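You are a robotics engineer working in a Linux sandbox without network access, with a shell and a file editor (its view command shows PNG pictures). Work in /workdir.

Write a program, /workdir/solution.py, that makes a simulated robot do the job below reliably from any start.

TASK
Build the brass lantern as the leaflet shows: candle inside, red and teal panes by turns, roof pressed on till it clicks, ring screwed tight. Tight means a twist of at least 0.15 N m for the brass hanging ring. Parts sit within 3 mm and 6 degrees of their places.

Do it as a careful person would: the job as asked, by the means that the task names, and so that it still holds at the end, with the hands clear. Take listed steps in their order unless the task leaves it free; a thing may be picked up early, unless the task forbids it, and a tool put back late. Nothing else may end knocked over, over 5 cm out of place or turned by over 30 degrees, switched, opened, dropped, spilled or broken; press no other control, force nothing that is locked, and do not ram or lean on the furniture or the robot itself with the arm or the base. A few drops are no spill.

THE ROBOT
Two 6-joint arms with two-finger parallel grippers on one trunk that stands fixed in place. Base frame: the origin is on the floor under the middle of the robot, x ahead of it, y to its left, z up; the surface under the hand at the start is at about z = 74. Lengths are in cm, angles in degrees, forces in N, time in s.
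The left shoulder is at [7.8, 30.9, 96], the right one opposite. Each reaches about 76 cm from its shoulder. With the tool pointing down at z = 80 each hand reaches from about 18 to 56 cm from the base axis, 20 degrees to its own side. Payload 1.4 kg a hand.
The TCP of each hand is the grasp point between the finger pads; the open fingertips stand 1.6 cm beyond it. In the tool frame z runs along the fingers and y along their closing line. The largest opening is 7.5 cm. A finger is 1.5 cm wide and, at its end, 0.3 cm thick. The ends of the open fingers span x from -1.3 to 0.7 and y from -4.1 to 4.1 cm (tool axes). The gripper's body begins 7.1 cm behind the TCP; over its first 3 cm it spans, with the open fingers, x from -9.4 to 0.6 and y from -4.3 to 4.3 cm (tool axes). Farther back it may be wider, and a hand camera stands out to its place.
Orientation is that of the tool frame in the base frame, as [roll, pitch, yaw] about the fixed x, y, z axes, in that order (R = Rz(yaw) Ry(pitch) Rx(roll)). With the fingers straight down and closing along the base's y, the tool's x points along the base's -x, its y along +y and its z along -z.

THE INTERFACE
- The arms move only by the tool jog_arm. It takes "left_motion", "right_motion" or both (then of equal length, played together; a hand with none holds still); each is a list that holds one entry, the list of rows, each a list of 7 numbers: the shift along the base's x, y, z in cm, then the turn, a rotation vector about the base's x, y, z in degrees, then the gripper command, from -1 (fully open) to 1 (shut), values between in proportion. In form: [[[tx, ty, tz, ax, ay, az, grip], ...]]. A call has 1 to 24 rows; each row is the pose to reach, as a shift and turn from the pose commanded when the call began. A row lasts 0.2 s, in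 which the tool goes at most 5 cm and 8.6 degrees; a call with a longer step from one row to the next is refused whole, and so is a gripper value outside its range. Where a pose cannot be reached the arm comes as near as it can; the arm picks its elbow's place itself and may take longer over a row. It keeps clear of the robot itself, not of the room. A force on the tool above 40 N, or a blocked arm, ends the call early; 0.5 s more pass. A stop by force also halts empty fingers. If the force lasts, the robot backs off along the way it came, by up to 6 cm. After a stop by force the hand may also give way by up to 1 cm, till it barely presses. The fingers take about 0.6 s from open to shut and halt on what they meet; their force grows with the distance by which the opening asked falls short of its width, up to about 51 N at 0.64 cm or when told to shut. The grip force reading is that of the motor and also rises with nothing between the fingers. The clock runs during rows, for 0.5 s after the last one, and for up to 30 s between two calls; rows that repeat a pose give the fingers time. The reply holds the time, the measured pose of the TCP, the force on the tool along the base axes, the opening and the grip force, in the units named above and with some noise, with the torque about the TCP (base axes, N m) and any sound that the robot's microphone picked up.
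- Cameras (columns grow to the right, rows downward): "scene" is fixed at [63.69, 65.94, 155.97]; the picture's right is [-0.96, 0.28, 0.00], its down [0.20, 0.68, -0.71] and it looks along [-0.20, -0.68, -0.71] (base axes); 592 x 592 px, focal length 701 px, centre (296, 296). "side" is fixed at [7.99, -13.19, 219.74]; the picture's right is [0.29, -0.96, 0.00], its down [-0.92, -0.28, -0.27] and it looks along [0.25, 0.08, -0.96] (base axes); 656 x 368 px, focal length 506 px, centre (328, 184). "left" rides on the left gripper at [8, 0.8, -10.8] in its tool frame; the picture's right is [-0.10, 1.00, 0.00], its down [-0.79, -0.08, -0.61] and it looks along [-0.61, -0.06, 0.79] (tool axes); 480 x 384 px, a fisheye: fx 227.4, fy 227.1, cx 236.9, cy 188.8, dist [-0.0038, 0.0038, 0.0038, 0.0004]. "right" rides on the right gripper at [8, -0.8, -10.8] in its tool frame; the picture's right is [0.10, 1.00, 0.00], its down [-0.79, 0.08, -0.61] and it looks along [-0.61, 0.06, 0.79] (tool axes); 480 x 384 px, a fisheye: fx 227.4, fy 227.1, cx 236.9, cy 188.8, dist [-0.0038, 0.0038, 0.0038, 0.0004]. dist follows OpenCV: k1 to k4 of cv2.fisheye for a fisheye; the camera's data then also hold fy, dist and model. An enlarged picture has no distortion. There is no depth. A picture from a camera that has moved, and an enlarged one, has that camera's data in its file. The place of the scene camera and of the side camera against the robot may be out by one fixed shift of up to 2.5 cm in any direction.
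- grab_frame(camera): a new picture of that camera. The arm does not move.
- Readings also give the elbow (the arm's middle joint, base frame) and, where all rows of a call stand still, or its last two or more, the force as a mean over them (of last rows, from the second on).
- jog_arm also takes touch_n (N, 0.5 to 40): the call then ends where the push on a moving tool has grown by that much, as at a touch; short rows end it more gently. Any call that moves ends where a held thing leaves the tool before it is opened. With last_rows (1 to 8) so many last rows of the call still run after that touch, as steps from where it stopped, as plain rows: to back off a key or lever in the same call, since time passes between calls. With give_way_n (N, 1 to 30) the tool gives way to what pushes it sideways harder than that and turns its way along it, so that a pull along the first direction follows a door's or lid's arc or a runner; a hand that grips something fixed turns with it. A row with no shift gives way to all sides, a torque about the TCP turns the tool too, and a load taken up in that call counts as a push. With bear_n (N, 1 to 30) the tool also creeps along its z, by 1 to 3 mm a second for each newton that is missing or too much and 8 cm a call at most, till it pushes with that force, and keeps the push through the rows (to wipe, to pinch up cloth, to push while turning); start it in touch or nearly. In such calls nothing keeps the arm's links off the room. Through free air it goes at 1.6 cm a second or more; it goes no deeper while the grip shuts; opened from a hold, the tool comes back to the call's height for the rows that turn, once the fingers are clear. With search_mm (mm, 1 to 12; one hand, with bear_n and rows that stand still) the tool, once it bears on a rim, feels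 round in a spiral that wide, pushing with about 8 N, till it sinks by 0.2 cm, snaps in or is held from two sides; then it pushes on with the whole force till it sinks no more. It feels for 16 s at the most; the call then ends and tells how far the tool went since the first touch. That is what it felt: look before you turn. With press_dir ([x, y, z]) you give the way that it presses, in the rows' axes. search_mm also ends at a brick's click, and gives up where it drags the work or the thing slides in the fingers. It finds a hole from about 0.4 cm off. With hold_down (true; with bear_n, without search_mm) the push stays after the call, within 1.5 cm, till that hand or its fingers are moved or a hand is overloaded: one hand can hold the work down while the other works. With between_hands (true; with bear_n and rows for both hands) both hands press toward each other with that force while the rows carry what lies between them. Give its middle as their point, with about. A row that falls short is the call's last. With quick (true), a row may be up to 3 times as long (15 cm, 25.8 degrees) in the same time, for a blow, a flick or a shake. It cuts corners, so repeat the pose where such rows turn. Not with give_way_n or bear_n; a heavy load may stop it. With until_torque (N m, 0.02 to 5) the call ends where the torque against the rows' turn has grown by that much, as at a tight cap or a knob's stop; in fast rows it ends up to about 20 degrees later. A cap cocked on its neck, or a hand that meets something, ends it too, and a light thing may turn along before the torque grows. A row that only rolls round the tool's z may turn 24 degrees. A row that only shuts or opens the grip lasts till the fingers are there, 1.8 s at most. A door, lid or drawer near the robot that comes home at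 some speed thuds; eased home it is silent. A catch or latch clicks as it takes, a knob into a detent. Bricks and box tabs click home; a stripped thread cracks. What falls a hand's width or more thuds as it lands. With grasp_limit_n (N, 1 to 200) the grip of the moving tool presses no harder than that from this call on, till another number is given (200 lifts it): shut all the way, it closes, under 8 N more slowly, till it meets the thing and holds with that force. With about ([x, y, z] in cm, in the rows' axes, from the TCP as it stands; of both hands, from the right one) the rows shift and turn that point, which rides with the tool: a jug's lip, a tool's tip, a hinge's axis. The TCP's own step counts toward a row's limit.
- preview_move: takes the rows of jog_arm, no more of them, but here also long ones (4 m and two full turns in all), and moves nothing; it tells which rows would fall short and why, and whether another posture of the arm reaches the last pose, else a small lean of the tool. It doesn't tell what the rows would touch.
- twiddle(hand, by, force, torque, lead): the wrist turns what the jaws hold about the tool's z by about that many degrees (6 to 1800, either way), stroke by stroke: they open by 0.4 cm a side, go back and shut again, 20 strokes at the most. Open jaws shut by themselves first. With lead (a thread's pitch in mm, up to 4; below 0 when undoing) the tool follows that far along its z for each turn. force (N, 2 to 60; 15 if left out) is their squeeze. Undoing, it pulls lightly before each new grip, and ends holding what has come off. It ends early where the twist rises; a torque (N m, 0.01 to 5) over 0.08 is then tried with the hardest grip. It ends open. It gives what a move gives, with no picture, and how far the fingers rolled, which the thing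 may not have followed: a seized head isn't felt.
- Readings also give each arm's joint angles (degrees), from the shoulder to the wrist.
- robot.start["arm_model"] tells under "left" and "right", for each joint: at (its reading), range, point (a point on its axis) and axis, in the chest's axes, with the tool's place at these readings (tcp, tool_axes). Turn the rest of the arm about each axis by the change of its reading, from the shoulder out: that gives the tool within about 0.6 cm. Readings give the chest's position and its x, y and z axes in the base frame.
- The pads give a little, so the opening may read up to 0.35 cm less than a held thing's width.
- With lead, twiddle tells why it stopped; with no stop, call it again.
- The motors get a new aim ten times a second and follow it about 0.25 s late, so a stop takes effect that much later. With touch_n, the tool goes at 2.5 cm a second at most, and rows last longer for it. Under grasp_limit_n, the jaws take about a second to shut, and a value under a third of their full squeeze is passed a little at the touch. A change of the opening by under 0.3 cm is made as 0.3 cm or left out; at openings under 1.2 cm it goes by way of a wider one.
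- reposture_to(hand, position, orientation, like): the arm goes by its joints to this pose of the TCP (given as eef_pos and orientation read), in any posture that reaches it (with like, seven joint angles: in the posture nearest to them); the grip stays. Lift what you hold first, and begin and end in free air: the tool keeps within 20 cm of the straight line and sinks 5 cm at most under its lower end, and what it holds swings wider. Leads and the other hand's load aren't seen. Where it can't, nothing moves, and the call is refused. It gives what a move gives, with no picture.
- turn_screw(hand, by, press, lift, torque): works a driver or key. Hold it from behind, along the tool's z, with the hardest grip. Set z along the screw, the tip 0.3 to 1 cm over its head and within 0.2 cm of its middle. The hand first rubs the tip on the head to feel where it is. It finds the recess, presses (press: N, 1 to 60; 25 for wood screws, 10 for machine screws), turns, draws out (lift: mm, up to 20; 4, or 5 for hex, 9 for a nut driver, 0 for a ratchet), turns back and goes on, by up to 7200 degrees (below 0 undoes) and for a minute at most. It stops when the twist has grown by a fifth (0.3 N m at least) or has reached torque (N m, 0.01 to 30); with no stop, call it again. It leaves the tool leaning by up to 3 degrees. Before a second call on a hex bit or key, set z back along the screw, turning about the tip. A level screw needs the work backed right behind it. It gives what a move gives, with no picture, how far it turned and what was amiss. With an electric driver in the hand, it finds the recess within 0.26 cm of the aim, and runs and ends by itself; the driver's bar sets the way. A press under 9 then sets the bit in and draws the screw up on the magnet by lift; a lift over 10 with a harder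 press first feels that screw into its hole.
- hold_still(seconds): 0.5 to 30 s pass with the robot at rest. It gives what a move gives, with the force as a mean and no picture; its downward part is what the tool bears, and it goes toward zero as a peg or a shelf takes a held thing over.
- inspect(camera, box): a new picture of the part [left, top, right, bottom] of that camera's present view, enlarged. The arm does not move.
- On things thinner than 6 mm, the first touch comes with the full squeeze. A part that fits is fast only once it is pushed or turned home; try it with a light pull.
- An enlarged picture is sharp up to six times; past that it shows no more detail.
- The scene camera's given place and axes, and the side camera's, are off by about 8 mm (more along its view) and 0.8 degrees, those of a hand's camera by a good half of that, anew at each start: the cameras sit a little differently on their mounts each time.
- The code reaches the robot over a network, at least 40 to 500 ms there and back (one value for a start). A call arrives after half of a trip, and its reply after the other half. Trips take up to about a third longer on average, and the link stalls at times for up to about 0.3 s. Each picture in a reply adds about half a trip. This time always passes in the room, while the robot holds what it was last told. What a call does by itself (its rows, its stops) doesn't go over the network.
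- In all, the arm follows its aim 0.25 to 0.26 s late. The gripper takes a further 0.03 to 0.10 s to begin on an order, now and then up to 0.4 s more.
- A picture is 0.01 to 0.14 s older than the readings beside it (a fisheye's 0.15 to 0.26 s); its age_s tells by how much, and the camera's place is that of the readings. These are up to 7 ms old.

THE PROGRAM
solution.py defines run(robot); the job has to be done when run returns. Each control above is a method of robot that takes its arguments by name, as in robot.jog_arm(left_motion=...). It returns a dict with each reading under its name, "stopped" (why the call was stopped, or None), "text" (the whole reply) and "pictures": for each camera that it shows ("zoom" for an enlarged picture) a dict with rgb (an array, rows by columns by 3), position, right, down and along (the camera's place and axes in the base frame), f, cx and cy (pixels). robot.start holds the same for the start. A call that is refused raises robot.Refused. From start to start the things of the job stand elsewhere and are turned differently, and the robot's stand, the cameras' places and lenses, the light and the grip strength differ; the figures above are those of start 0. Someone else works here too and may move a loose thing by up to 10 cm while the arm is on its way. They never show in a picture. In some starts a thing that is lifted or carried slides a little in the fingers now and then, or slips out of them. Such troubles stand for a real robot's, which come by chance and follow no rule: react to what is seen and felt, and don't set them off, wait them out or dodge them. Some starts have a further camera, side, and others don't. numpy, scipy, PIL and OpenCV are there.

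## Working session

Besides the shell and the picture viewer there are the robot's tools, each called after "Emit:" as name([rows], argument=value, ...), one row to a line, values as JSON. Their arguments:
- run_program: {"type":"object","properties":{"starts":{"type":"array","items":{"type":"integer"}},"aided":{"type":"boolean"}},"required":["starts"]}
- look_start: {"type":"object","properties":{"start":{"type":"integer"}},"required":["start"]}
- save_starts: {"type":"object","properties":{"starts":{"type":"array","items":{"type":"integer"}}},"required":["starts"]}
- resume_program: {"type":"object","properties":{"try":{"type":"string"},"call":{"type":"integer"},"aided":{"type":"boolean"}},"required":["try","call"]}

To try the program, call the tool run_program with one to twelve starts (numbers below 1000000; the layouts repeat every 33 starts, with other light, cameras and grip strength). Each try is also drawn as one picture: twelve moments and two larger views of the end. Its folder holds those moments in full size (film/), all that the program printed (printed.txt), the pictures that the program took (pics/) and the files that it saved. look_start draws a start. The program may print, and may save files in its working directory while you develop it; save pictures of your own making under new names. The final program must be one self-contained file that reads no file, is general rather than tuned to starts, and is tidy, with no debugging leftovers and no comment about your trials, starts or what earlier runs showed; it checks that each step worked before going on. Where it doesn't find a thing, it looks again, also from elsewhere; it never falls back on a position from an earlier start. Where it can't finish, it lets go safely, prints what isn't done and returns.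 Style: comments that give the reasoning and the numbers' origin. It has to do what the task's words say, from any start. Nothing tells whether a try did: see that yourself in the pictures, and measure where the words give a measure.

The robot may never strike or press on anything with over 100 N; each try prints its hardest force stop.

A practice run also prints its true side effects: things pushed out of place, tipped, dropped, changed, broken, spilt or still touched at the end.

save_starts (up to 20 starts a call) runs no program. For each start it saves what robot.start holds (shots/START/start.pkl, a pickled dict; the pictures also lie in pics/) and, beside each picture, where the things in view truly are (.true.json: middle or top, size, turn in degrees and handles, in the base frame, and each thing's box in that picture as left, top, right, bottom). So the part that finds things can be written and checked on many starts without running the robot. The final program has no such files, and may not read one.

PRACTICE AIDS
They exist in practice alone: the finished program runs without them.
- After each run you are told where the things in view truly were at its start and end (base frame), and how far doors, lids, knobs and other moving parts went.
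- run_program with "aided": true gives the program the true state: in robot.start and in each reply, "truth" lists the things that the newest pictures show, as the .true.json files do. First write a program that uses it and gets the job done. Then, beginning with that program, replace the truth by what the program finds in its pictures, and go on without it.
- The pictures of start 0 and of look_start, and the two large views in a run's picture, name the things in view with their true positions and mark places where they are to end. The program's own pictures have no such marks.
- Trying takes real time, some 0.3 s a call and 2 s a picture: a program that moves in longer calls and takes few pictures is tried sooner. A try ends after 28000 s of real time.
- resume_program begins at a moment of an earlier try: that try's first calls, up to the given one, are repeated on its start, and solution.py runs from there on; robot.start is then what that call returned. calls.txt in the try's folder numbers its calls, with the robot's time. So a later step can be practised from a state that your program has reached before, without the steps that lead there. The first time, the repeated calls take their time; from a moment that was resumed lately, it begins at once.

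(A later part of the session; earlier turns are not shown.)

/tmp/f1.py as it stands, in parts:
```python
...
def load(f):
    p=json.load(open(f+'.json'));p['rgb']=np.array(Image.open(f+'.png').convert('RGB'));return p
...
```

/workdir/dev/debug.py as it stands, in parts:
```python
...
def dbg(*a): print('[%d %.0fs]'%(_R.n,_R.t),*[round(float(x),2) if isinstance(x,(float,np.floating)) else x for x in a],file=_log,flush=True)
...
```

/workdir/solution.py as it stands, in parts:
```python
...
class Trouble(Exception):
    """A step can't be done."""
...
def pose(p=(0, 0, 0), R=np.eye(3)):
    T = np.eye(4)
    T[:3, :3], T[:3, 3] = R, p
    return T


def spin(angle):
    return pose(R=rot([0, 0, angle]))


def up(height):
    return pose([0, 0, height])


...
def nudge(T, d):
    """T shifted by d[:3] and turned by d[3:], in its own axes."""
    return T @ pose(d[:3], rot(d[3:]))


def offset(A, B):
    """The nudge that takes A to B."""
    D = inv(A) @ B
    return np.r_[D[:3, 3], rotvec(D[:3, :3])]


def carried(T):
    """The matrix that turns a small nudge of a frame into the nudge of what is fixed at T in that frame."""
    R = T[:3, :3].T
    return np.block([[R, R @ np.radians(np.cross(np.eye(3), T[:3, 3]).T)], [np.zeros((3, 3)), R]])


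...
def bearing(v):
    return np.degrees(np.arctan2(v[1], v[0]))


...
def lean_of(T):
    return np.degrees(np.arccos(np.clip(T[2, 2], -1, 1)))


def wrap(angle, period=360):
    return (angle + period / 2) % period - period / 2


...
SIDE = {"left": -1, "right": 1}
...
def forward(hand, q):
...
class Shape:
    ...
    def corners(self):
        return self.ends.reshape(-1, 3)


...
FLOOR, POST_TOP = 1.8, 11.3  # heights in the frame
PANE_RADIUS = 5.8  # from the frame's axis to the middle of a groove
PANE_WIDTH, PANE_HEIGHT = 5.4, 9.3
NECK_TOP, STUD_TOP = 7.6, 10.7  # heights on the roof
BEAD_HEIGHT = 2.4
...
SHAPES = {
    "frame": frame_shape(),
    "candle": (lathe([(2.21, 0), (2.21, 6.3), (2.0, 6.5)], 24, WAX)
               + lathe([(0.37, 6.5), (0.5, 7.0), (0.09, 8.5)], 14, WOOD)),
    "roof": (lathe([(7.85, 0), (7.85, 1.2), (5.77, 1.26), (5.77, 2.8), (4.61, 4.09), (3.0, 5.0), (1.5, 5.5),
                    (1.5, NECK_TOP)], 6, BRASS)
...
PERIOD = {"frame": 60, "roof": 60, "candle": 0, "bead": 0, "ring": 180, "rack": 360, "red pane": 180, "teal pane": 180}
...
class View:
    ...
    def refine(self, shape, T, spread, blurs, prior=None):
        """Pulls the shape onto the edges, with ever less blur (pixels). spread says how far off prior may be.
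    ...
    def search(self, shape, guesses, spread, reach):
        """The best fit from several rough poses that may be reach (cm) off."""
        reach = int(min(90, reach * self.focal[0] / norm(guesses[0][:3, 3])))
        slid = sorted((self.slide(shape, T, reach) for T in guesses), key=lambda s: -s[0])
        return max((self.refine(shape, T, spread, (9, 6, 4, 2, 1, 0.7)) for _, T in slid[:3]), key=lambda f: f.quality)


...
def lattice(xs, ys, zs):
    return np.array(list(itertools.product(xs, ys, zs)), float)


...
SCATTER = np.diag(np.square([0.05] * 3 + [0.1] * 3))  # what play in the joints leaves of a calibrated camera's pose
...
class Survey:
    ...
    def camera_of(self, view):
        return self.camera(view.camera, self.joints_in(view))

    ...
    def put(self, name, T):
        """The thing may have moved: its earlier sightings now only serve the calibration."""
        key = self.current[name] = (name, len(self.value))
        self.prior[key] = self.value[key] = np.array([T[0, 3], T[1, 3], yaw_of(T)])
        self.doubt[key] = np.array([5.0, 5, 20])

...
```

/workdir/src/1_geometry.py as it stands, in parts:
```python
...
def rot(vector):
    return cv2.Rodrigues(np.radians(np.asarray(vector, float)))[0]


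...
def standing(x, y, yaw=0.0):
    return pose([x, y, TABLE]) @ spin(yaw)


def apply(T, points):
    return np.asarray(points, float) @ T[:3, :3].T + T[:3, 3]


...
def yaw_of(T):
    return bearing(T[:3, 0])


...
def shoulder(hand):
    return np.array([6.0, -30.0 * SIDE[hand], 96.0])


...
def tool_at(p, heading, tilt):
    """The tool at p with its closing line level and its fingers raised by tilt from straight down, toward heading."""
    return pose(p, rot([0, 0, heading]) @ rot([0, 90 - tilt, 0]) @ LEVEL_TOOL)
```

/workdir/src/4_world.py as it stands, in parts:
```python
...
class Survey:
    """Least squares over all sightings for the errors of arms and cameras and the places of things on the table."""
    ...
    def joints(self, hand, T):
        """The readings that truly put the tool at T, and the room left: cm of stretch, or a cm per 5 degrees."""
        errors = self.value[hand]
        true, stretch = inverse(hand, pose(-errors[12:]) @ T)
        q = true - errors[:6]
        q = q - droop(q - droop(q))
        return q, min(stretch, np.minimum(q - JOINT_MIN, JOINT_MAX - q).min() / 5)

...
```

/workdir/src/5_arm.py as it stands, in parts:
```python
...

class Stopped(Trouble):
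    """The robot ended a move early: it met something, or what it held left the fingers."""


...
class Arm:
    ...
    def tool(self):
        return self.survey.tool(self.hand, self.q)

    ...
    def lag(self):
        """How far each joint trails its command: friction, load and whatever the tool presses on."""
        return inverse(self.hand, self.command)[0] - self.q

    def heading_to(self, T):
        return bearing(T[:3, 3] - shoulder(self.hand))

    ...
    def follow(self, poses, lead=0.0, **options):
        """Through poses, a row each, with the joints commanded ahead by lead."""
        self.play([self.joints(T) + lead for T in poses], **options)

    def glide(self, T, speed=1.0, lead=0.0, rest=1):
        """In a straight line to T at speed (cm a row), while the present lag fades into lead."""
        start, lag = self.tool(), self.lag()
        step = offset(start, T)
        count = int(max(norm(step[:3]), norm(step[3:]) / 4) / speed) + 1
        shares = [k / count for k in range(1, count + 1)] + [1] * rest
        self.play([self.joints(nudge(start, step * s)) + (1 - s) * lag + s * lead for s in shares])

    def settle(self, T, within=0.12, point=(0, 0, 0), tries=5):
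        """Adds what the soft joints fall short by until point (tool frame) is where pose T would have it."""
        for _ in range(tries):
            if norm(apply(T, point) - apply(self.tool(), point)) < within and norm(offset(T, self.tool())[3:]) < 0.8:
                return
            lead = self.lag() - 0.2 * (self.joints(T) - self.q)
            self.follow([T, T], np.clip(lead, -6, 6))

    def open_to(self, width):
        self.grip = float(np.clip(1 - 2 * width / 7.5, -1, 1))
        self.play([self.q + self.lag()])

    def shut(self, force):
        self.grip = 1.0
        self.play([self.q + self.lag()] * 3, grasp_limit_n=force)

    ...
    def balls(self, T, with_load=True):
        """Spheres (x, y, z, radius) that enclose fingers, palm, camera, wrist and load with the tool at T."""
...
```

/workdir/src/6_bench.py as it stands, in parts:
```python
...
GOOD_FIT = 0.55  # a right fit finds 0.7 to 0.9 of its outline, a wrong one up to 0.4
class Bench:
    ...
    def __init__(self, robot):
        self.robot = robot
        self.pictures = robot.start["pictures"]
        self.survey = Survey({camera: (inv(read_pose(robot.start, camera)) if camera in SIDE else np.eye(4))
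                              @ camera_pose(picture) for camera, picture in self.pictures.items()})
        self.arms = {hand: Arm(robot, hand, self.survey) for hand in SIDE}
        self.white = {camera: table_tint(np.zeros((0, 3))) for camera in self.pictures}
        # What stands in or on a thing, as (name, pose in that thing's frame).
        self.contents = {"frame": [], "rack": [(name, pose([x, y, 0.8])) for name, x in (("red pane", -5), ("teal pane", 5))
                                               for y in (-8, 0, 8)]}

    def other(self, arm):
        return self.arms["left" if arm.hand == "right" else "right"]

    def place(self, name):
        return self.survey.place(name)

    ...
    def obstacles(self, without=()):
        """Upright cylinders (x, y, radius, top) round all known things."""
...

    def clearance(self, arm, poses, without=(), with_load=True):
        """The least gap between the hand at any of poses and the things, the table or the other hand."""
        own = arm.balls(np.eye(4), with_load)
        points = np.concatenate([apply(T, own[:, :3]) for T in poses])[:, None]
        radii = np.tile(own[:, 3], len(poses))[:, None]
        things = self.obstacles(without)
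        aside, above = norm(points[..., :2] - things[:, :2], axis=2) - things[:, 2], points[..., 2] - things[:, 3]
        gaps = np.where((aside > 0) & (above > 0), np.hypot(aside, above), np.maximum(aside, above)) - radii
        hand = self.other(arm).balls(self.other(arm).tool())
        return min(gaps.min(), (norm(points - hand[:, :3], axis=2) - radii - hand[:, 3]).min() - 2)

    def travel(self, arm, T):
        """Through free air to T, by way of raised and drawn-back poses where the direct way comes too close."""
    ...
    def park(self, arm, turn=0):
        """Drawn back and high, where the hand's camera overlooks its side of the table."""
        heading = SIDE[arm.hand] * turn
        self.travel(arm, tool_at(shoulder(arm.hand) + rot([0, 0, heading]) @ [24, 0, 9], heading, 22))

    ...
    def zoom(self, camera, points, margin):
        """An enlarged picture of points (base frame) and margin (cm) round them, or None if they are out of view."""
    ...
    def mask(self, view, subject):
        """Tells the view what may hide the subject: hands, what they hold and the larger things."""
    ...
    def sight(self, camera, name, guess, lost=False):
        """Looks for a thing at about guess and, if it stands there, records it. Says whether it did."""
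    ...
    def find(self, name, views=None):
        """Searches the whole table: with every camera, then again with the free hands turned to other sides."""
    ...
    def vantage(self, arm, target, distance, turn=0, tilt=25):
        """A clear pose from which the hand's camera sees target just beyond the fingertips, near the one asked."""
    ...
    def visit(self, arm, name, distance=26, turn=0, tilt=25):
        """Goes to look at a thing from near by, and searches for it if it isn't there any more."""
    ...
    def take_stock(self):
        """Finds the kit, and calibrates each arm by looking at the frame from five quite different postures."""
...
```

View /workdir/start0/pics/000_scene.png

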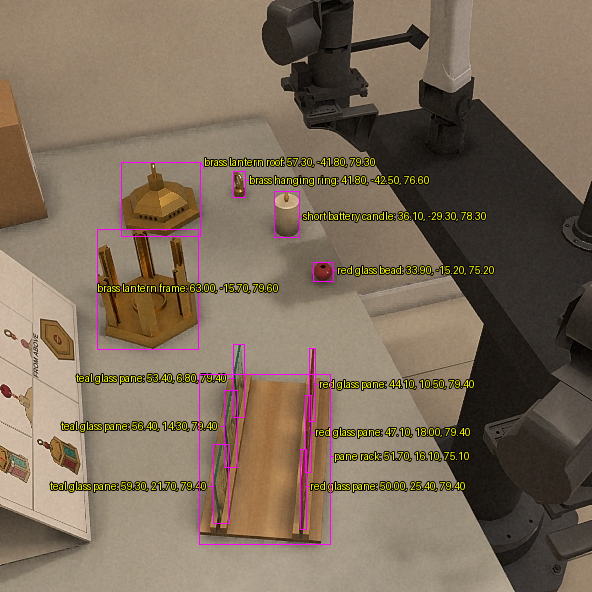

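```bash
cd /workdir && ls pics runs/007_start18 runs/007_start18/fit && cat runs/007_start18/log.txt | cut -c1-170 && python3 - <<'E'
import json,glob
for s in range(20):
    d={}
    for f in glob.glob(f'shots/{s}/pics/*.true.json'):
        for t in json.load(open(f))['things']: d[t['name']]=t
    print(s,*[f"{k.split()[-1]}({d[k]['centre'][0]:.0f},{d[k]['centre'][1]:.0f},{d[k]['yaw']:.0f})" for k in ('brass lantern frame','pane rack','brass lantern roof','short battery candle','red glass bead','brass hanging ring') if k in d], [ (k,v['centre'][:2]) for k,v in d.items() if not any(w in k for w in('pane','brass','candle','bead')) and abs(v['centre'][1])<65])
E
```

```text
pics:

runs/007_start18:
calls.txt
film
film.png
fit
log.txt
pics
printed.txt
rec.pkl
solution.py

runs/007_start18/fit:
0007.jpg
0008.jpg
0009.jpg
0010.jpg
0011.jpg
0012.jpg
0013.jpg
0014.jpg
0015.jpg
0016.jpg
0017.jpg
0018.jpg
0019.jpg
0020.jpg
0021.jpg
0023.jpg
0026.jpg
0028.jpg
0029.jpg
0031.jpg
0033.jpg
0036.jpg
0039.jpg
0041.jpg
0043.jpg
0045.jpg
0047.jpg
0050.jpg
0053.jpg
0055.jpg
0057.jpg
0059.jpg
0061.jpg
0064.jpg
0076.jpg
[6 6s] > find frame
[7 6s]   seen scene frame q 0.85 miss 0.17 [54.87 -4.75 48.68] [-0.43 -0.15 -0.32]
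[8 6s]   seen scene frame q 0.81 miss 0.25 [54.87 -4.75 48.67] [-0.43 -0.15 -0.33]
[9 6s]   seen right frame q 0.88 miss 0.03 [55.23 -5.14 48.87] [-0.07 -0.54 -0.13]
[10 6s]   seen left frame q 0.86 miss 0.06 [54.95 -4.77 48.91] [-0.35 -0.17 -0.09]
[11 6s]   seen side frame q 0.81 miss 0.11 [55.23 -4.83 49.07] [-0.07 -0.23  0.07]
[11 6s] > find roof
[12 6s]   seen scene roof q 0.88 miss 0.77 [ 70.31 -34.96   7.62] [-0.29 -0.06 -0.38]
[12 6s] > find rack
[13 6s]   seen scene rack q 0.88 miss 0.75 [46.7  22.06 -0.62] [ 0.1  -0.34 -0.62]
[13 6s] > find candle
[14 6s]   seen scene candle q 0.87 miss 1.86 [ 53.68 -21.39   0.22] [-0.22  0.31  0.  ]
[14 6s] > find bead
[15 6s]   seen scene bead q 0.68 miss 2.05 [ 51.65 -30.8    0.83] [-0.15 -0.6  -0.  ]
[15 6s] > find ring
[16 6s]   FALSE sight scene ring
[17 6s]   FALSE sight side ring
[18 6s]   FALSE sight right ring
[19 6s]   FALSE sight right ring
[20 6s]   FALSE sight scene ring
[21 6s]   seen scene ring q 0.88 miss 0.08 [ 49.13 -37.23 119.14] [-0.27 -0.13  0.14]
[23 15s]   seen left None q 0.89 miss 0.19  
[26 20s]   seen left frame q 0.88 miss 3.4 [55.19 -4.88 48.96] [-0.11 -0.28 -0.04]
[28 23s]   seen left frame q 0.83 miss 2.12 [55.19 -4.88 48.96] [-0.11 -0.28 -0.04]
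[29 23s]   seen left frame q 0.81 miss 1.42 [55.19 -4.88 48.96] [-0.11 -0.28 -0.04]
[31 28s]   seen left frame q 0.83 miss 3.69 [55.2  -4.86 48.97] [-0.1  -0.26 -0.03]
[33 30s]   seen left frame q 0.87 miss 2.72 [55.2  -4.86 48.96] [-0.1  -0.26 -0.04]
[36 36s]   seen right None q 0.88 miss 0.22  
[39 40s]   seen right frame q 0.87 miss 1.88 [55.27 -4.75 49.11] [-0.03 -0.15  0.11]
[41 44s]   seen right frame q 0.83 miss 1.47 [55.25 -4.75 49.08] [-0.05 -0.15  0.08]
[43 48s]   seen right frame q 0.88 miss 2.76 [55.21 -4.75 49.04] [-0.09 -0.15  0.04]
[45 51s]   seen right frame q 0.85 miss 1.8 [55.19 -4.77 49.03] [-0.11 -0.17  0.03]
[47 54s]   seen right frame q 0.82 miss 2.78 [55.19 -4.76 49.03] [-0.11 -0.16  0.03]
[48 58s] left [-0.14  0.09 -0.05  2.    0.39 -1.6  -0.41  0.08  0.71 -0.2   0.01 -0.06  0.65 -0.28 -0.15]
[48 58s] right [-0.81 -0.11 -0.43  2.   -0.33  0.39  0.5  -0.1   0.17 -0.1   0.12 -0.    0.2   0.11 -0.25]
[50 60s]   seen left rack q 0.88 miss 3.23 [46.53 22.3  -0.8 ] [-0.07 -0.1  -0.8 ]
[53 66s]   seen right candle q 0.85 miss 2.45 [ 53.48 -21.88  -2.26] [-0.42 -0.18  0.  ]
[55 70s]   seen right roof q 0.9 miss 3.7 [ 70.19 -35.46   7.35] [-0.41 -0.56 -0.65]
[57 72s]   seen right bead q 0.6 miss 4.24 [ 51.68 -30.39  -1.32] [-0.12 -0.19 -0.  ]
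[59 75s]   seen right ring q 0.83 miss 3.14 [ 48.91 -37.5  118.97] [-0.49 -0.4  -0.03]
[61 79s]   seen right frame q 0.86 miss 2.13 [55.19 -4.76 49.03] [-0.11 -0.16  0.03]
[61 79s] room 4.35
[64 82s]   seen right frame q 0.76 miss 3.05 [55.16 -4.76 49.  ] [-0.14 -0.16  0.  ]
[67 88s] open 1.52 [-0.04  0.48 -0.26 -0.13  0.19  0.32] [-2.5 -0.9 -0.3]
[68 92s] lag [ 0.61  0.   -0.    2.54 -1.5  -0.83] [ 1.2 -0.8 -1.3] [ 0.    0.09 -0.17] 1.52
[71 95s] lag [ 0.65 -0.05 -0.25  2.9  -2.18 -0.18] [ 2.7  0.1 -1.6] [-0.03 -0.05 -0.16] 1.52 [ 0.02 -0.13  0.05  0.21 -0.02 -0.45]
[74 99s] [46.  0. 74.] 89.03
[76 102s]   seen right frame q 0.85 miss 3.3 [46.46  0.04 85.78] [-0.24 -0.06 -0.22]
[76 102s] real 141.1 cpu 8.4
0 frame(63,-16,83) rack(52,16,-112) roof(57,-42,-31) candle(36,-29,-64) bead(34,-15,62) ring(42,-42,103) []
1 frame(58,2,155) rack(42,34,-121) roof(62,-21,-180) candle(32,-12,126) bead(43,-23,32) ring(32,-28,-166) []
2 frame(56,-3,117) rack(48,28,-99) roof(71,-34,105) candle(47,-17,179) bead(44,-28,33) ring(52,-27,-140) []
3 frame(59,3,70) rack(42,30,-86) roof(58,-23,50) candle(40,-14,-14) bead(35,-24,148) ring(38,-47,71) []
4 frame(51,10,-96) rack(46,35,-72) roof(52,-25,-10) candle(37,-12,-33) bead(29,-6,-93) ring(32,-27,125) []
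5 frame(46,-4,106) rack(47,24,-60) roof(57,-26,75) candle(38,-27,-80) bead(43,-34,127) ring(40,-40,-75) []
6 frame(46,9,-1) rack(41,35,-126) roof(54,-12,-1) candle(40,-5,-50) bead(33,-14,148) ring(48,-38,-18) []
7 frame(52,5,-40) rack(46,31,-92) roof(56,-16,89) candle(32,-8,-115) bead(38,-16,-169) ring(39,-28,107) []
8 frame(44,5,110) rack(45,35,-115) roof(49,-24,133) candle(31,-11,29) bead(33,-20,-17) ring(46,-42,27) []
9 frame(41,-3,13) rack(38,24,-108) roof(62,-25,25) candle(48,-35,93) bead(35,-24,-117) ring(41,-38,160) [('lantern leaflet', [73.5, 8.6])]
10 frame(39,-7,-52) rack(53,20,-116) roof(55,-38,-72) candle(36,-26,-128) bead(42,-53,28) ring(35,-38,-115) []
11 frame(46,4,8) rack(59,32,-65) roof(50,-20,56) candle(33,-12,144) bead(58,-44,32) ring(47,-34,142) []
12 frame(47,-4,-112) rack(37,24,-91) roof(52,-26,15) candle(35,-22,123) bead(32,-31,-142) ring(28,-38,-97) [('lantern leaflet', [71.1, 6.0])]
13 frame(49,9,-165) rack(35,34,-89) roof(49,-19,88) candle(37,-9,131) bead(31,-20,47) ring(35,-27,34) []
14 frame(58,6,-124) rack(46,35,-84) roof(55,-19,-98) candle(39,-8,146) bead(43,-23,25) ring(45,-34,-1) []
15 frame(57,-8,-152) rack(53,27,-91) roof(52,-37,-131) candle(37,-16,82) bead(42,-9,-162) ring(36,-39,6) []
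16 frame(43,-7,-60) roof(57,-36,64) candle(40,-32,162) bead(39,-25,-168) ring(65,-54,145) []
17 frame(42,10,-89) rack(37,37,-95) roof(41,-14,-91) candle(29,-18,120) bead(24,9,-21) ring(47,-30,-48) []
18 frame(55,-5,-11) rack(47,22,-90) roof(71,-35,-112) candle(54,-22,49) bead(52,-30,17) ring(49,-37,-61) []
19 frame(47,6,90) rack(55,37,-62) roof(60,-16,68) candle(38,-8,-142) bead(45,-24,96) ring(44,-36,-83) []
```

```bash
cd /workdir && cat src/[1-6]*.py > dev/lib.py && cat > /tmp/reach.py <<'E'
import sys; sys.path.insert(0,'/workdir/dev')
from lib import *
import json,glob
S=Survey({'left':np.eye(4),'right':np.eye(4)})
def room(h,*Ts): return min(S.joints(h,T)[1] for T in Ts)
def rng(f):
    t=[t for t in range(0,76,5) if f(t)>1.2]
    return '%2d-%2d'%(t[0],t[-1]) if t else '  -  '
print('pane slots: d, delta')
for d in (42,46,50,53,56,59,62):
  for de in (0,15,30):
    out=[]
    for k in range(6):
        a=de+60*k; p=shoulder('left')*[1,1,0]+[d,0,0]+rot([0,0,a])@[5.8,0,0]
        out.append(rng(lambda t:max(room('left',tool_at(p+[0,0,95.3],h,t),tool_at(p+[0,0,87],h,t)) for h in (a,a+180))))
    print(d,de,*out,sep='  ')
print('rack')
for s in range(20):
    d={}
    for f in glob.glob(f'/workdir/shots/{s}/pics/*.true.json'):
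        for t in json.load(open(f))['things']: d[t['name']]=t
    if 'pane rack' not in d: continue
    r=d['pane rack']; R=standing(*r['centre'][:2],r['yaw']+90); F=np.array(d['brass lantern frame']['centre'])
    print(s,'dL %.0f dR %.0f'%(norm((F-shoulder('left'))[:2]),norm((F-shoulder('right'))[:2])),*[rng(lambda t:room('left',*[tool_at(apply(R,[x,y,z]),yaw_of(R),t) for z in (9.8,14)])) for x in(-5,5) for y in(-8,0,8)],sep='  ')
print('ring strokes')
for d in range(38,62,2):
    p=shoulder('right')*[1,1,0]+[d,0,99]
    print(d,*[rng(lambda t:room('right',*[tool_at(p,h,t) for h in np.linspace(-w,w,7)])) for w in (0,30,45,60,90)],'press',rng(lambda t:room('right',*[tool_at(p-[0,0,6],h,t) for h in (0,30)])),sep='  ')
E
python3 /tmp/reach.py
```

```text
pane slots: d, delta
42  0  15-75  10-75   0-75   0-75   0-75  10-75
42  15  15-75   0-75   0-75   0-75   0-50  15-75
42  30  15-75   0-50   0-75   0-75   0-50  15-75
46  0  25-75  25-75   0-75   5-75   0-75  25-75
46  15  25-75  25-75   5-75   5-75    -    25-75
46  30  25-75    -     5-75   5-75    -    25-75
50  0  35-75  40-75  20-75  10-75  20-75  40-75
50  15  35-75  50-75  15-75  10-75    -    35-75
50  30  35-75    -    10-75  10-75    -    35-75
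53  0  40-75  50-75  35-75  15-75  35-75  50-75
53  15  40-75  70-75  20-75  15-75    -    45-75
53  30  40-75    -    15-75  15-75    -    40-75
56  0  45-75  60-75  50-75  20-75  50-75  60-75
56  15  45-75    -    30-75  20-75    -    50-75
56  30  50-75    -    25-75  25-75    -    50-75
59  0  55-75  70-75  65-75  30-75  65-75  70-75
59  15  55-75    -    40-75  30-75    -    60-75
59  30  55-75    -    35-75  35-75    -    55-75
62  0  60-75    -    75-75  35-75  75-75    -  
62  15  60-75    -    50-75  35-75    -    70-75
62  30  65-75    -    40-75  40-75    -    65-75
rack
0  dL 73 dR 59   0-75   0-75   0-75  20-75  20-75  25-75
1  dL 59 dR 61   0-60   0-75   0-75   0-75   0-75   0-75
2  dL 60 dR 57   0-70   0-70   0-75   5-75   5-75  10-75
3  dL 59 dR 62   0-65   0-55   0-60   0-75   0-75   0-75
4  dL 49 dR 60   0-75   0-70   0-70   5-75   0-75   0-75
5  dL 52 dR 47   0-75   0-75   0-75  15-75   0-75   0-75
6  dL 45 dR 56   0-70   0-75   0-75   0-75   0-75   0-75
7  dL 53 dR 58   0-70   0-70   0-70   5-75   0-75   5-75
8  dL 46 dR 52   0-65   0-75   0-75   0-75   0-75  10-75
9  dL 48 dR 44   0-50   0-50   0-60   0-70   0-70   0-75
10  dL 49 dR 40   0-75   0-75   0-75  15-75  20-75  25-75
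11  dL 47 dR 52  20-75  10-75   0-75  40-75  30-75  25-75
12  dL 54 dR 49   0-65   0-50   0-45   0-75   0-70   0-70
13  dL 48 dR 58   0-45   0-45   0-55   0-70   0-70   0-70
14  dL 57 dR 63   0-70   0-70   0-70   5-75   5-75   5-75
15  dL 63 dR 55   0-75   0-75   0-75  20-75  20-75  20-75
17  dL 41 dR 54   0-45   0-55   0-75   0-70   0-70   0-75
18  dL 60 dR 55   0-75   0-70   0-70  10-75   5-75   5-75
19  dL 48 dR 55  10-75   0-75   0-75  35-75  25-75  20-75
ring strokes
38   5-75   5-75  10-75  10-75    -    press   0-75
40  10-75  10-75  10-75  10-75    -    press   0-75
42  10-75  10-75  15-75  15-75    -    press   5-75
44  15-75  15-75  15-75  20-75    -    press   5-75
46  15-75  20-75  20-75  25-75    -    press  10-75
48  20-75  20-75  25-75  30-75    -    press  15-75
50  25-75  25-75  30-75  40-75    -    press  20-75
52  30-75  30-75  35-75  45-75    -    press  25-75
54  35-75  35-75  40-75  55-75    -    press  30-75
56  40-75  40-75  50-75  60-75    -    press  35-75
58  40-75  45-75  55-75  70-75    -    press  40-75
60  45-75  50-75  60-75  75-75    -    press  45-75
```

```bash
cd /workdir && cat > src/7_job.py <<'E'
# --------------------------------------------------------------------------------------------------------- job

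def hold(height, pad, step, tilts, opening, width, force):
    return SimpleNamespace(**locals())


# How each part is held: the point of its axis at height goes to pad (x, z in the tool's frame); the same grip fits
# every step degrees round it; tool tilts, best first; opening on the way in; its width between the pads; squeeze.
HOLD = {"candle": hold(5.4, (-0.1, 0.7), 15, (20, 25, 30, 35, 40), 7.0, (4.3, 4.5), 25),
        "red pane": hold(7.7, (0.1, 1.2), 180, (35, 40, 30, 45, 25), 7.0, (5.4, 5.4), 25),
        "roof": hold(7.0, (-0.2, 0.4), 60, (20, 25, 30, 35, 40, 45, 50, 55, 60), 6.0, (2.6, 2.6), 50),
        "bead": hold(1.2, (0.0, 0.75), 15, (30, 35, 25, 40, 45, 15), 6.0, (3.2, 3.4), 25),
        "ring": hold(3.2, (-0.2, 0.4), 90, (30, 35, 25, 40, 45, 50, 15), 6.0, (0.7, 3.9), 40)}
HOLD["teal pane"] = HOLD["red pane"]
ROOF_SEAT = 10.5  # height of the roof's rim in the frame once it has clicked


def grip(name, tilt):
    """The tool's pose in the part's frame."""
    how = HOLD[name]
    return tool_at([0, 0, how.height], 0, tilt) @ pose([-how.pad[0], 0, -how.pad[1]])


def slot(k):
    return spin(30 + 60 * k) @ pose([PANE_RADIUS, 0, FLOOR])


class Job(Bench):
    def __init__(self, robot):
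        super().__init__(robot)
        # The leaflet's steps: the part, its seat in the frame, and how far above the seat it enters.
        steps = [("candle", up(FLOOR), POST_TOP - FLOOR)]
        steps += [("red pane", slot(k), POST_TOP - FLOOR) for k in (0, 2, 4)]
        steps += [("teal pane", slot(k), POST_TOP - FLOOR) for k in (1, 3, 5)]
        steps += [("roof", up(ROOF_SEAT), POST_TOP - ROOF_SEAT),
                  ("bead", up(ROOF_SEAT + NECK_TOP), STUD_TOP - NECK_TOP),
                  ("ring", up(ROOF_SEAT + NECK_TOP + BEAD_HEIGHT), STUD_TOP - NECK_TOP - BEAD_HEIGHT)]
        self.todo = [SimpleNamespace(name=name, seat=seat, depth=depth) for name, seat, depth in steps]

    # ---- bringing the frame within reach

    def facing(self, arm, P, step):
        """P turned about its axis by multiples of step, first so that its x points away from the arm's shoulder."""
        turned = [P @ spin(a) for a in np.arange(0, 360, step)]
        return sorted(turned, key=lambda T: abs(wrap(yaw_of(T) - arm.heading_to(T))))

    def shortfalls(self, F):
        """For each step to do, by how much the arm on the part's side lacks room with the frame at F."""
        result = []
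        for step in self.todo:
            arm = self.arms["left" if "pane" in step.name else "right"]
            P = self.facing(arm, F @ step.seat @ up(step.depth + 1.5), 15 if step.name == "ring" else HOLD[step.name].step)[0]
            G = grip(step.name, 30 if step.name == "candle" else 40)
            result.append(max(0, 2.0 - arm.room(*[P @ spin(a) @ G for a in ((-45, 45) if step.name == "ring" else (0,))])))
        return np.array(result)

    def best_spot(self):
        """The free place and turn, in a straight slide from where the frame is, that suits the steps to do best."""
        F = self.place("frame")
        things = self.obstacles(without=["frame"])[1:]
        spots = lattice(np.arange(34, 60, 1.5), np.arange(-18, 19, 1.5), [1])
        spots = spots[(spots @ self.table.T).max(1) < -2.5][:, :2]
        weights = 1 + 3 * 0.5 ** np.arange(len(self.todo))

        def gaps(xy):
            return norm(things[:, :2] - np.linspace(F[:2, 3], xy, 20)[:, None], axis=2).min(0) - things[:, 2] - 8.3

        def cost(T):
            return weights @ self.shortfalls(T) + 0.05 * norm(T[:3, 3] - F[:3, 3])

        spots = [xy for xy in spots if (gaps(xy) > np.minimum(3.0, gaps(F[:2, 3]) - 0.1)).all()] + [F[:2, 3]]
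        # The left arm does best with a slot square to it.
        return min((standing(*xy, bearing(xy - shoulder("left")[:2]) + 30 + a) for xy in spots for a in (0, -8, 8)), key=cost)

    def slide_frame(self, goal):
        """Takes the frame by a post and slides it over the table."""
        F, options = self.place("frame"), []
        for arm, post, side, tilt, more in itertools.product(self.arms.values(), range(0, 360, 60), (-90, 90),
                                                             (25, 35, 45, 55), (0, -60, 60)):
            G = spin(post) @ tool_at([6.5, 0, POST_TOP - 1.3], side, tilt) @ pose([0.1, 0, -0.7])
            turn = wrap(yaw_of(goal) - yaw_of(F), 60) + more
            end = standing(*goal[:2, 3], yaw_of(F) + turn)
            room = arm.room(up(4) @ F @ G, F @ G, end @ G, up(4) @ end @ G)
            if room > 0.8:
                options.append((abs(turn) / 30 + tilt / 20 - min(room, 2.5), arm, G, end))
        if not options:
            raise Trouble("the frame is out of reach")
        _, arm, G, end = min(options, key=lambda option: option[0])
        self.park(self.other(arm))
        arm.open_to(4)
        self.visit(arm, "frame")
        if norm(offset(F, self.place("frame"))[:3]) > 1:
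            return
        self.travel(arm, up(4) @ F @ G)
        if not self.sight(self.other(arm).hand, "frame", F):
            return self.find("frame")
        arm.glide(self.place("frame") @ G, 0.7, arm.lag())
        arm.settle(self.place("frame") @ G, 0.2)
        arm.shut(45)
        dbg('post', arm.opening, end[:2, 3], yaw_of(end))
        arm.glide(end @ G, 0.6, arm.lag())
        arm.settle(end @ G, 0.2, tries=2)
        arm.glide(arm.tool())
        self.survey.put("frame", arm.tool() @ inv(G))
        arm.open_to(4)
        arm.glide(up(4) @ arm.tool())
        self.visit(arm, "frame")

    def arrange(self):
        for _ in range(4):
            goal = self.best_spot()
            dbg('short', self.shortfalls(self.place("frame")), self.shortfalls(goal), goal[:2, 3])
            if (self.shortfalls(self.place("frame")) < self.shortfalls(goal) + 0.6).all():
                return
            self.slide_frame(goal)

    # ---- fetching a part

    def choose_grip(self, step, P):
        """The arm and tilt, and the turns of part and seat, that reach both comfortably and clear other things."""
        how, options = HOLD[step.name], []
        for arm, (rank, tilt) in itertools.product(self.arms.values(), enumerate(how.tilts)):
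            G = grip(step.name, tilt)

            def cost(T, rise, picking):
                room = arm.room(T @ G, up(rise) @ T @ G)
                if room < 0.3:
                    return np.inf
                gap = self.clearance(arm, [T @ G], without=[step.name], alone=True) if picking else 1
                return abs(wrap(yaw_of(T) - arm.heading_to(T))) / 40 + 5 * max(0, 2 - room) + 10 * max(0, 1 - gap)

            seat = self.place("frame") @ step.seat
            source = min(((cost(T, 4, True), T) for T in self.facing(arm, P, how.step)[:9]), key=lambda o: o[0])
            target = min(((cost(T, step.depth + 1.5, False), T) for T in self.facing(arm, seat, how.step)[:2]), key=lambda o: o[0])
            options.append((0.5 * rank + source[0] + target[0], arm, inv(P) @ source[1] @ G, inv(seat) @ target[1] @ inv(source[1]) @ P))
        best = min(options, key=lambda option: option[0])
        if np.isinf(best[0]):
            raise Trouble("the %s can't be carried to its place by either arm" % step.name)
        return best[1:]

    def spot(self, arm, name, guess, spread, reach=1.0):
        """Where the hand's own camera sees a part that should be near guess, or None."""
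        view = self.zoom(arm.hand, apply(guess, SHAPES[name].corners()), reach)
        if view is None:
            return None
        fit = self.locate(view, name, guess, spread, reach)
        return fit and self.survey.camera_of(view) @ fit.T

    def locate(self, view, name, guess, spread, reach):
        self.mask(view, name)
        T, shape = inv(self.survey.camera_of(view)) @ guess, self.shape(name)
        spread = np.array(spread) * [1, 1, 1, 1, 1, 1 if PERIOD[name] else 0.02]
        fit = view.refine(shape, T, spread, (9, 6, 4, 2, 1, 0.7))
        if fit.quality < 0.75:
            fit = max(fit, view.search(shape, [T], spread, reach), key=lambda f: f.quality)
        fit.info = fit.info + np.diag(1 / np.square(spread))
        dbg('   locate', view.camera, name, fit.quality, offset(T, fit.T))
        return fit if fit.quality > GOOD_FIT else None

    def pick(self, step):
        name, how = step.name, HOLD[step.name]
        if "pane" in name:
            self.visit(self.arms["left"], "rack", 30)
            k = [part for part, _ in self.contents["rack"]].index(name)
            P = self.place("rack") @ self.contents["rack"].pop(k)[1]
        else:
            P = self.place(name)
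        arm, G, turn = self.choose_grip(step, P)
        dbg('grip', arm.hand, 180 - lean_of(G), wrap(yaw_of(P @ G) + 180 - arm.heading_to(P)))
        self.watch(self.other(arm), step)
        if "pane" not in name:
            self.visit(arm, name)
            P = self.place(name)
        arm.open_to(how.opening)
        self.travel(arm, up(6.0 if name in ("roof", "candle") else 4.0) @ P @ G)
        P = self.spot(arm, name, P, [0.6, 0.6, 0.15, 0.5, 0.5, 4])
        if P is None:
            raise Trouble("the %s has gone" % name)
        arm.glide(up(0.3) @ P @ G, 0.7, arm.lag())
        arm.settle(P @ G, 0.15)
        arm.shut(how.force)
        dbg('shut', arm.opening, offset(P @ G, arm.tool()))
        if not how.width[0] - 0.5 < arm.opening < how.width[1] + 0.2:
            raise Trouble("the %s wasn't gripped" % name)
        arm.load = SimpleNamespace(name=name, T=inv(arm.tool()) @ P)
        self.survey.current.pop(name, None)
        arm.glide(up(4) @ arm.tool(), 0.6, arm.lag())
        self.check_load(arm)
        return arm, step.seat @ turn

    def check_load(self, arm):
        P = self.spot(arm, arm.load.name, arm.tool() @ arm.load.T, [0.4, 0.4, 0.4, 3, 3, 3])
        if P is None:
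            raise Trouble("the %s has left the fingers" % arm.load.name)
        arm.load.T = inv(arm.tool()) @ P

    # ---- putting it in

    def watch(self, arm, step):
        """Posts the free hand beside the frame, out of the other's way, to see the part go in."""
        target = apply(self.place("frame"), [0, 0, step.seat[2, 3] + step.depth])
        T = self.vantage(arm, target, 33, 48 * SIDE[arm.hand], 45)
        if norm(T[:3, 3] - arm.tool()[:3, 3]) > 3:
            self.travel(arm, T)

    def gauge(self, arm):
        """Where the frame is for this arm, by pictures that show it together with the load."""
        self.check_load(arm)
        F, held = self.place("frame"), arm.tool() @ arm.load.T
        guess = inv(F) @ held
        info, pull = np.diag(1 / np.square([0.2, 0.2, 0.2, 0.5, 0.5, 0.5])), np.zeros(6)
        points = apply(held, SHAPES[arm.load.name].corners())
        for camera in SIDE:
            view = self.zoom(camera, np.r_[points, points - [0, 0, 5]], 2.0)
            part = view and self.locate(view, arm.load.name, held, [0.3, 0.3, 0.3, 0.6, 0.6, 0.6], 1.0)
            frame = part and self.locate(view, "frame", F, [0.4, 0.4, 0.2, 0.3, 0.3, 2], 1.0)
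            if frame:
                seen = inv(frame.T) @ part.T
                lever = carried(seen)
                weight = inv(inv(part.info) + lever @ inv(frame.info) @ lever.T + SCATTER / 4)
                dbg('  gauge', camera, offset(guess, seen), np.sqrt(np.diag(inv(weight))))
                info, pull = info + weight, pull + weight @ offset(guess, seen)
        return held @ inv(nudge(guess, np.linalg.solve(info, pull)))

    def hover(self, arm, P, within=0.08):
        """Holds the load at P in the frame. Gives a function from such a pose to the tool's."""
        for rise in (0.7, 0.0):
            F = self.gauge(arm)
            T = F @ up(rise) @ P @ inv(arm.load.T)
            arm.glide(T, 0.5, arm.lag())
            arm.settle(T, within + 0.1 * rise, arm.load.T[:3, 3], 6)
            dbg(' hover', offset(F @ up(rise) @ P, arm.tool() @ arm.load.T), 'room', arm.room(T), 'lag', arm.lag())
        return F

    def let_go(self, arm, by=1.0):
        arm.glide(arm.tool())
        arm.open_to(arm.opening + by)
        arm.load = None

    def put_candle(self, arm, seat, F):
        G = inv(arm.load.T)
        arm.glide(F @ up(1.5) @ seat @ G, 0.7, arm.lag())
        arm.settle(F @ up(1.3) @ seat @ G, 0.1, arm.load.T[:3, 3])
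        dbg(' low', offset(F @ seat, arm.tool() @ arm.load.T), arm.lag())
        arm.glide(F @ up(-0.1) @ seat @ G, 0.3, arm.lag())
        dbg(' in', offset(F @ seat, arm.tool() @ arm.load.T), arm.lag())
        self.let_go(arm, 0.8)
        arm.glide(up(7) @ arm.tool(), 0.7, arm.lag())

    def put_pane(self, arm, seat, F, cornerwise):
        G = inv(arm.load.T)

        def say(text):
            dbg(' ' + text, offset(F @ seat @ up(POST_TOP - FLOOR), arm.tool() @ arm.load.T), arm.lag())

        arm.glide(F @ cornerwise(12, -0.25, 0.55) @ G, 0.3, arm.lag()); say('B')
        lead = arm.lag()
        arm.follow([F @ cornerwise(*p) @ G for p in ((12, 0, 0.55), (12, 0.25, 0.55), (10, 0.3, 0.55), (7, 0.3, 0.6), (4, 0.3, 0.7), (2, 0.25, 0.9), (0, 0.15, 1.2), (0, 0, 1.6), (0, 0, 1.8))], lead); say('E')
        arm.glide(F @ up(2.6) @ seat @ G, 0.6, lead); say('low')
        self.let_go(arm)
        arm.glide(up(4) @ arm.tool(), 0.7, arm.lag())

    def put_roof(self, arm, seat, F):
        G = inv(arm.load.T)
        lead = arm.lag()
        arm.heard = ""
        arm.glide(F @ seat @ G, 0.3, lead)
        for force in (4, 8, 12, 16, 20, 24, 28):
            dbg(' roof', force, offset(F @ seat, arm.tool() @ arm.load.T), arm.lag(), arm.force)
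            if "click" in arm.heard:
                break
            arm.glide(F @ seat @ G, 0.3, lead + arm.yields([0, 0, -force]), rest=3)
        self.let_go(arm, 2)
        arm.glide(up(6) @ arm.tool(), 0.7, arm.lag())

    def put_bead(self, arm, seat, F):
        G = inv(arm.load.T)
        lead = arm.lag()
        for z in (2.2, 0.4):
            arm.glide(F @ up(z) @ seat @ G, 0.3, lead)
            dbg(' bead', offset(F @ seat, arm.tool() @ arm.load.T), arm.lag(), arm.force)
        self.let_go(arm, 1.5)
        arm.glide(up(3) @ arm.tool(), 0.7, arm.lag())

    def put_ring(self, arm, seat, F):
        G = inv(arm.load.T)
        lead = arm.lag()
        for z in (0.6, 0.2, -0.2):
            arm.glide(F @ up(z) @ seat @ G, 0.2, lead)
            dbg(' ring', offset(F @ seat, arm.tool() @ arm.load.T), arm.lag(), arm.force)
        self.gauge(arm)

    def assemble(self, step):
        arm, seat = self.pick(step)
        P = up(step.depth + 0.4) @ seat
        if "pane" in step.name:
            def cornerwise(roll, aside, depth):
                corner = pose([0, side * PANE_WIDTH / 2, 0])
                return seat @ pose([0, side * aside, step.depth - depth]) @ corner @ pose(R=rot([-side * roll, 0, 0])) @ inv(corner)
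            rooms = {}
            for side in (-1, 1):
                rooms[side] = arm.room(self.place("frame") @ cornerwise(12, 0, -1) @ inv(arm.load.T))
            side = max(rooms, key=rooms.get)
            dbg('side', side)
            P = cornerwise(12, -0.25, -0.4)
        self.travel(arm, self.place("frame") @ up(1.5) @ P @ inv(arm.load.T))
        F = self.hover(arm, P)
        if "pane" in step.name:
            self.put_pane(arm, seat, F, cornerwise)
        else:
            getattr(self, "put_" + step.name)(arm, seat, F)
        self.contents["frame"].append((step.name, step.seat))
        self.sight(self.other(arm).hand, "frame", self.place("frame"))

    def build(self):
        self.take_stock()
        feet = [apply(self.place(name), SHAPES[name].corners())[:, :2] for name in self.survey.current]
        self.table = ConvexHull(np.concatenate(feet)).equations  # there is certainly table between the things
        self.arrange()
        while self.todo:
            dbg('=====', self.todo[0].name)
            self.assemble(self.todo[0])
            self.todo.pop(0)


def run(robot):
    Job(robot).build()
E
python3 - <<'E'
import re
p='/workdir/src/5_arm.py'; s=open(p).read()
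s=s.replace('''    def heading_to(self, T):''','''    def yields(self, force=(0, 0, 0), torque=(0, 0, 0)):
        """How far the joints must be commanded ahead for the tool to press with force (N) and torque (N m)."""
        return np.degrees(self.jacobian().T @ np.r_[force, torque] / STIFFNESS)

    def jacobian(self):
        """The tool's shift (m) and turn (rad) in base axes, per radian of each joint."""
        T = forward(self.hand, self.q)
        moves = np.array([offset(T, forward(self.hand, self.q + d)) for d in 0.01 * np.eye(6)]).T * 100
        return np.r_[T[:3, :3] @ np.degrees(moves[:3]) / 100, T[:3, :3] @ moves[3:]]

    def heading_to(self, T):''')
s=s.replace('''class Stopped(Trouble):''','''STIFFNESS = np.array([80.0, 80, 80, 10, 10, 10])  # N m per radian, from the joints' lag under a known push


class Stopped(Trouble):''')
open(p,'w').write(s)
p='/workdir/src/6_bench.py'; s=open(p).read()
s=s.replace("def clearance(self, arm, poses, without=(), with_load=True):","def clearance(self, arm, poses, without=(), alone=False):")
s=s.replace("own = arm.balls(np.eye(4), with_load)","own = arm.balls(np.eye(4))")
s=s.replace("""        hand = self.other(arm).balls(""","""        if alone:
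            return gaps[:, 1:].min()
        hand = self.other(arm).balls(""")
open(p,'w').write(s)
E
cat > mk.sh <<'E'
#!/bin/bash
# mk.sh [extra files] : development build
cd /workdir; cat src/[1-9]*.py "$@" dev/debug.py > solution.py; python3 -m py_compile solution.py
E
chmod +x mk.sh; ./mk.sh
```

```text
(no output)
```

Emit:
run_program(starts=[12,8,1], aided=true)

```text
start 12: the program ran to its end; ended at 304 s after 229 calls; force stops 0; side effects: none; picture: runs/008_start12/film.png
truly, at the start (base frame, cm): brass lantern frame middle [47.3, -4.3, 79.6], turned -112.0 degrees; short battery candle middle [34.6, -21.6, 78.3], turned 123.0 degrees; red glass pane middle [32.0, 31.7, 79.4], turned -91.0 degrees; teal glass pane middle [42.0, 31.4, 79.4], turned -91.0 degrees; red glass pane middle [31.8, 23.7, 79.4], turned -91.0 degrees; teal glass pane middle [41.8, 23.4, 79.4], turned -91.0 degrees; red glass pane middle [31.6, 15.7, 79.4], turned -91.0 degrees; teal glass pane middle [41.6, 15.4, 79.4], turned -91.0 degrees; red glass bead middle [31.9, -30.8, 75.2], turned -142.0 degrees; brass lantern roof middle [52.0, -26.4, 79.3], turned 15.0 degrees; brass hanging ring middle [28.3, -37.8, 76.6], turned -97.0 degrees; pane rack middle [36.8, 23.5, 75.1], turned -91.0 degrees; fox lid middle [28.0, 82.0, 75.8], turned -84.0 degrees; green china spoon middle [48.9, 78.2, 80.3], turned -90.0 degrees; bunny lid middle [39.0, 82.0, 76.2], turned -102.0 degrees; lantern leaflet middle [71.1, 6.0, 87.3], turned -91.0 degrees
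truly, at the end (base frame, cm): brass lantern frame middle [43.4, -3.3, 79.6], turned -130.0 degrees; short battery candle middle [43.4, -3.4, 80.1], turned 144.0 degrees; red glass pane middle [42.5, -9.0, 80.4], turned 170.0 degrees; teal glass pane middle [41.6, 31.7, 79.4], turned -94.0 degrees; red glass pane middle [39.0, 0.5, 80.4], turned -130.0 degrees; teal glass pane middle [41.1, 23.7, 79.4], turned -93.0 degrees; red glass pane middle [48.9, -1.3, 80.4], turned -70.0 degrees; teal glass pane middle [40.2, 15.8, 79.4], turned -94.0 degrees; red glass bead middle [31.9, -30.8, 75.2], turned -142.0 degrees; brass lantern roof middle [52.0, -26.4, 79.3], turned 15.0 degrees; brass hanging ring middle [28.3, -37.8, 76.6], turned -97.0 degrees; pane rack middle [36.1, 24.0, 75.1], turned -94.0 degrees; lantern leaflet middle [71.1, 6.0, 87.3], turned -91.0 degrees
   Job(robot).build()
    ~~~~~~~~~~~~~~~~^^
  File "solution.py", line 1299, in build
    self.assemble(self.todo[0])
    ~~~~~~~~~~~~~^^^^^^^^^^^^^^
  File "solution.py", line 1271, in assemble
    arm, seat = self.pick(step)
                ~~~~~~~~~^^^^^^
  File "solution.py", line 1161, in pick
    raise Trouble("the %s wasn't gripped" % name)
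<run_path>.Trouble: the teal pane wasn't gripped

start 8: the program ran to its end; ended at 44 s after 68 calls; force stops 0; side effects: none; picture: runs/008_start8/film.png
truly, at the start (base frame, cm): brass lantern frame middle [44.2, 5.0, 79.6], turned 110.0 degrees; short battery candle middle [30.9, -11.1, 78.3], turned 29.0 degrees; red glass pane middle [43.8, 44.4, 79.4], turned -115.0 degrees; teal glass pane middle [52.9, 40.2, 79.4], turned -115.0 degrees; red glass pane middle [40.5, 37.1, 79.4], turned -115.0 degrees; teal glass pane middle [49.6, 33.0, 79.4], turned -115.0 degrees; red glass pane middle [37.1, 29.9, 79.4], turned -115.0 degrees; teal glass pane middle [46.2, 25.7, 79.4], turned -115.0 degrees; red glass bead middle [32.9, -20.4, 75.2], turned -17.0 degrees; brass lantern roof middle [49.1, -23.8, 79.3], turned 133.0 degrees; brass hanging ring middle [46.3, -41.5, 76.6], turned 27.0 degrees; pane rack middle [45.0, 35.0, 75.1], turned -115.0 degrees
truly, at the end (base frame, cm): brass lantern frame middle [44.2, 5.0, 79.6], turned 110.0 degrees; short battery candle middle [30.9, -11.1, 78.3], turned 29.0 degrees; red glass pane middle [43.8, 44.4, 79.4], turned -115.0 degrees; teal glass pane middle [52.9, 40.2, 79.4], turned -115.0 degrees; red glass pane middle [40.5, 37.1, 79.4], turned -115.0 degrees; teal glass pane middle [49.6, 33.0, 79.4], turned -115.0 degrees; red glass pane middle [37.1, 29.9, 79.4], turned -115.0 degrees; teal glass pane middle [46.2, 25.7, 79.4], turned -115.0 degrees; red glass bead middle [32.9, -20.4, 75.2], turned -17.0 degrees; brass lantern roof middle [49.1, -23.8, 79.3], turned 133.0 degrees; brass hanging ring middle [46.3, -41.5, 76.6], turned 27.0 degrees; pane rack middle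 [45.0, 35.0, 75.1], turned -115.0 degrees; lantern leaflet middle [70.3, 15.2, 87.3], turned -88.0 degrees
build
    self.take_stock()
    ~~~~~~~~~~~~~~~^^
  File "solution.py", line 974, in take_stock
    self.visit(arm, "frame", distance, turn * SIDE[arm.hand], tilt)
    ~~~~~~~~~~^^^^^^^^^^^^^^^^^^^^^^^^^^^^^^^^^^^^^^^^^^^^^^^^^^^^^
  File "solution.py", line 949, in visit
    raise Trouble("the %s can't be made out from near by" % name)
<run_path>.Trouble: the frame can't be made out from near by

start 1: the program ran to its end; ended at 263 s after 193 calls; force stops 0; side effects: fanous pane on the floor; picture: runs/008_start1/film.png
truly, at the start (base frame, cm): brass lantern frame middle [57.8, 2.2, 79.6], turned 155.0 degrees; short battery candle middle [32.0, -11.8, 78.3], turned 126.0 degrees; red glass pane middle [41.8, 43.2, 79.4], turned -121.0 degrees; teal glass pane middle [50.4, 38.0, 79.4], turned -121.0 degrees; red glass pane middle [37.7, 36.3, 79.4], turned -121.0 degrees; teal glass pane middle [46.3, 31.2, 79.4], turned -121.0 degrees; red glass pane middle [33.6, 29.5, 79.4], turned -121.0 degrees; teal glass pane middle [42.2, 24.3, 79.4], turned -121.0 degrees; red glass bead middle [42.9, -23.4, 75.2], turned 32.0 degrees; brass lantern roof middle [61.5, -21.4, 79.3], turned -180.0 degrees; brass hanging ring middle [32.2, -28.2, 76.6], turned -166.0 degrees; pane rack middle [42.0, 33.7, 75.1], turned -121.0 degrees
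truly, at the end (base frame, cm): brass lantern frame middle [46.9, 0.3, 79.6], turned 174.0 degrees; short battery candle middle [47.0, 0.3, 80.1], turned 166.0 degrees; red glass pane middle [42.0, 43.1, 79.5], turned -121.0 degrees; teal glass pane middle [50.4, 38.0, 79.4], turned -121.0 degrees; red glass pane middle [33.6, -39.8, 0.1], turned -145.0 degrees; teal glass pane middle [46.3, 31.2, 79.4], turned -121.0 degrees; red glass pane middle [47.6, 6.1, 80.4], turned 174.0 degrees; teal glass pane middle [42.2, 24.3, 79.4], turned -121.0 degrees; red glass bead middle [42.9, -23.4, 75.2], turned 32.0 degrees; brass lantern roof middle [61.5, -21.4, 79.3], turned -180.0 degrees; brass hanging ring middle [32.2, -28.2, 76.6], turned -166.0 degrees; pane rack middle [42.0, 33.8, 75.1], turned -121.0 degrees
    Job(robot).build()
    ~~~~~~~~~~~~~~~~^^
  File "solution.py", line 1299, in build
    self.assemble(self.todo[0])
    ~~~~~~~~~~~~~^^^^^^^^^^^^^^
  File "solution.py", line 1271, in assemble
    arm, seat = self.pick(step)
                ~~~~~~~~~^^^^^^
  File "solution.py", line 1161, in pick
    raise Trouble("the %s wasn't gripped" % name)
<run_path>.Trouble: the red pane wasn't gripped
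```

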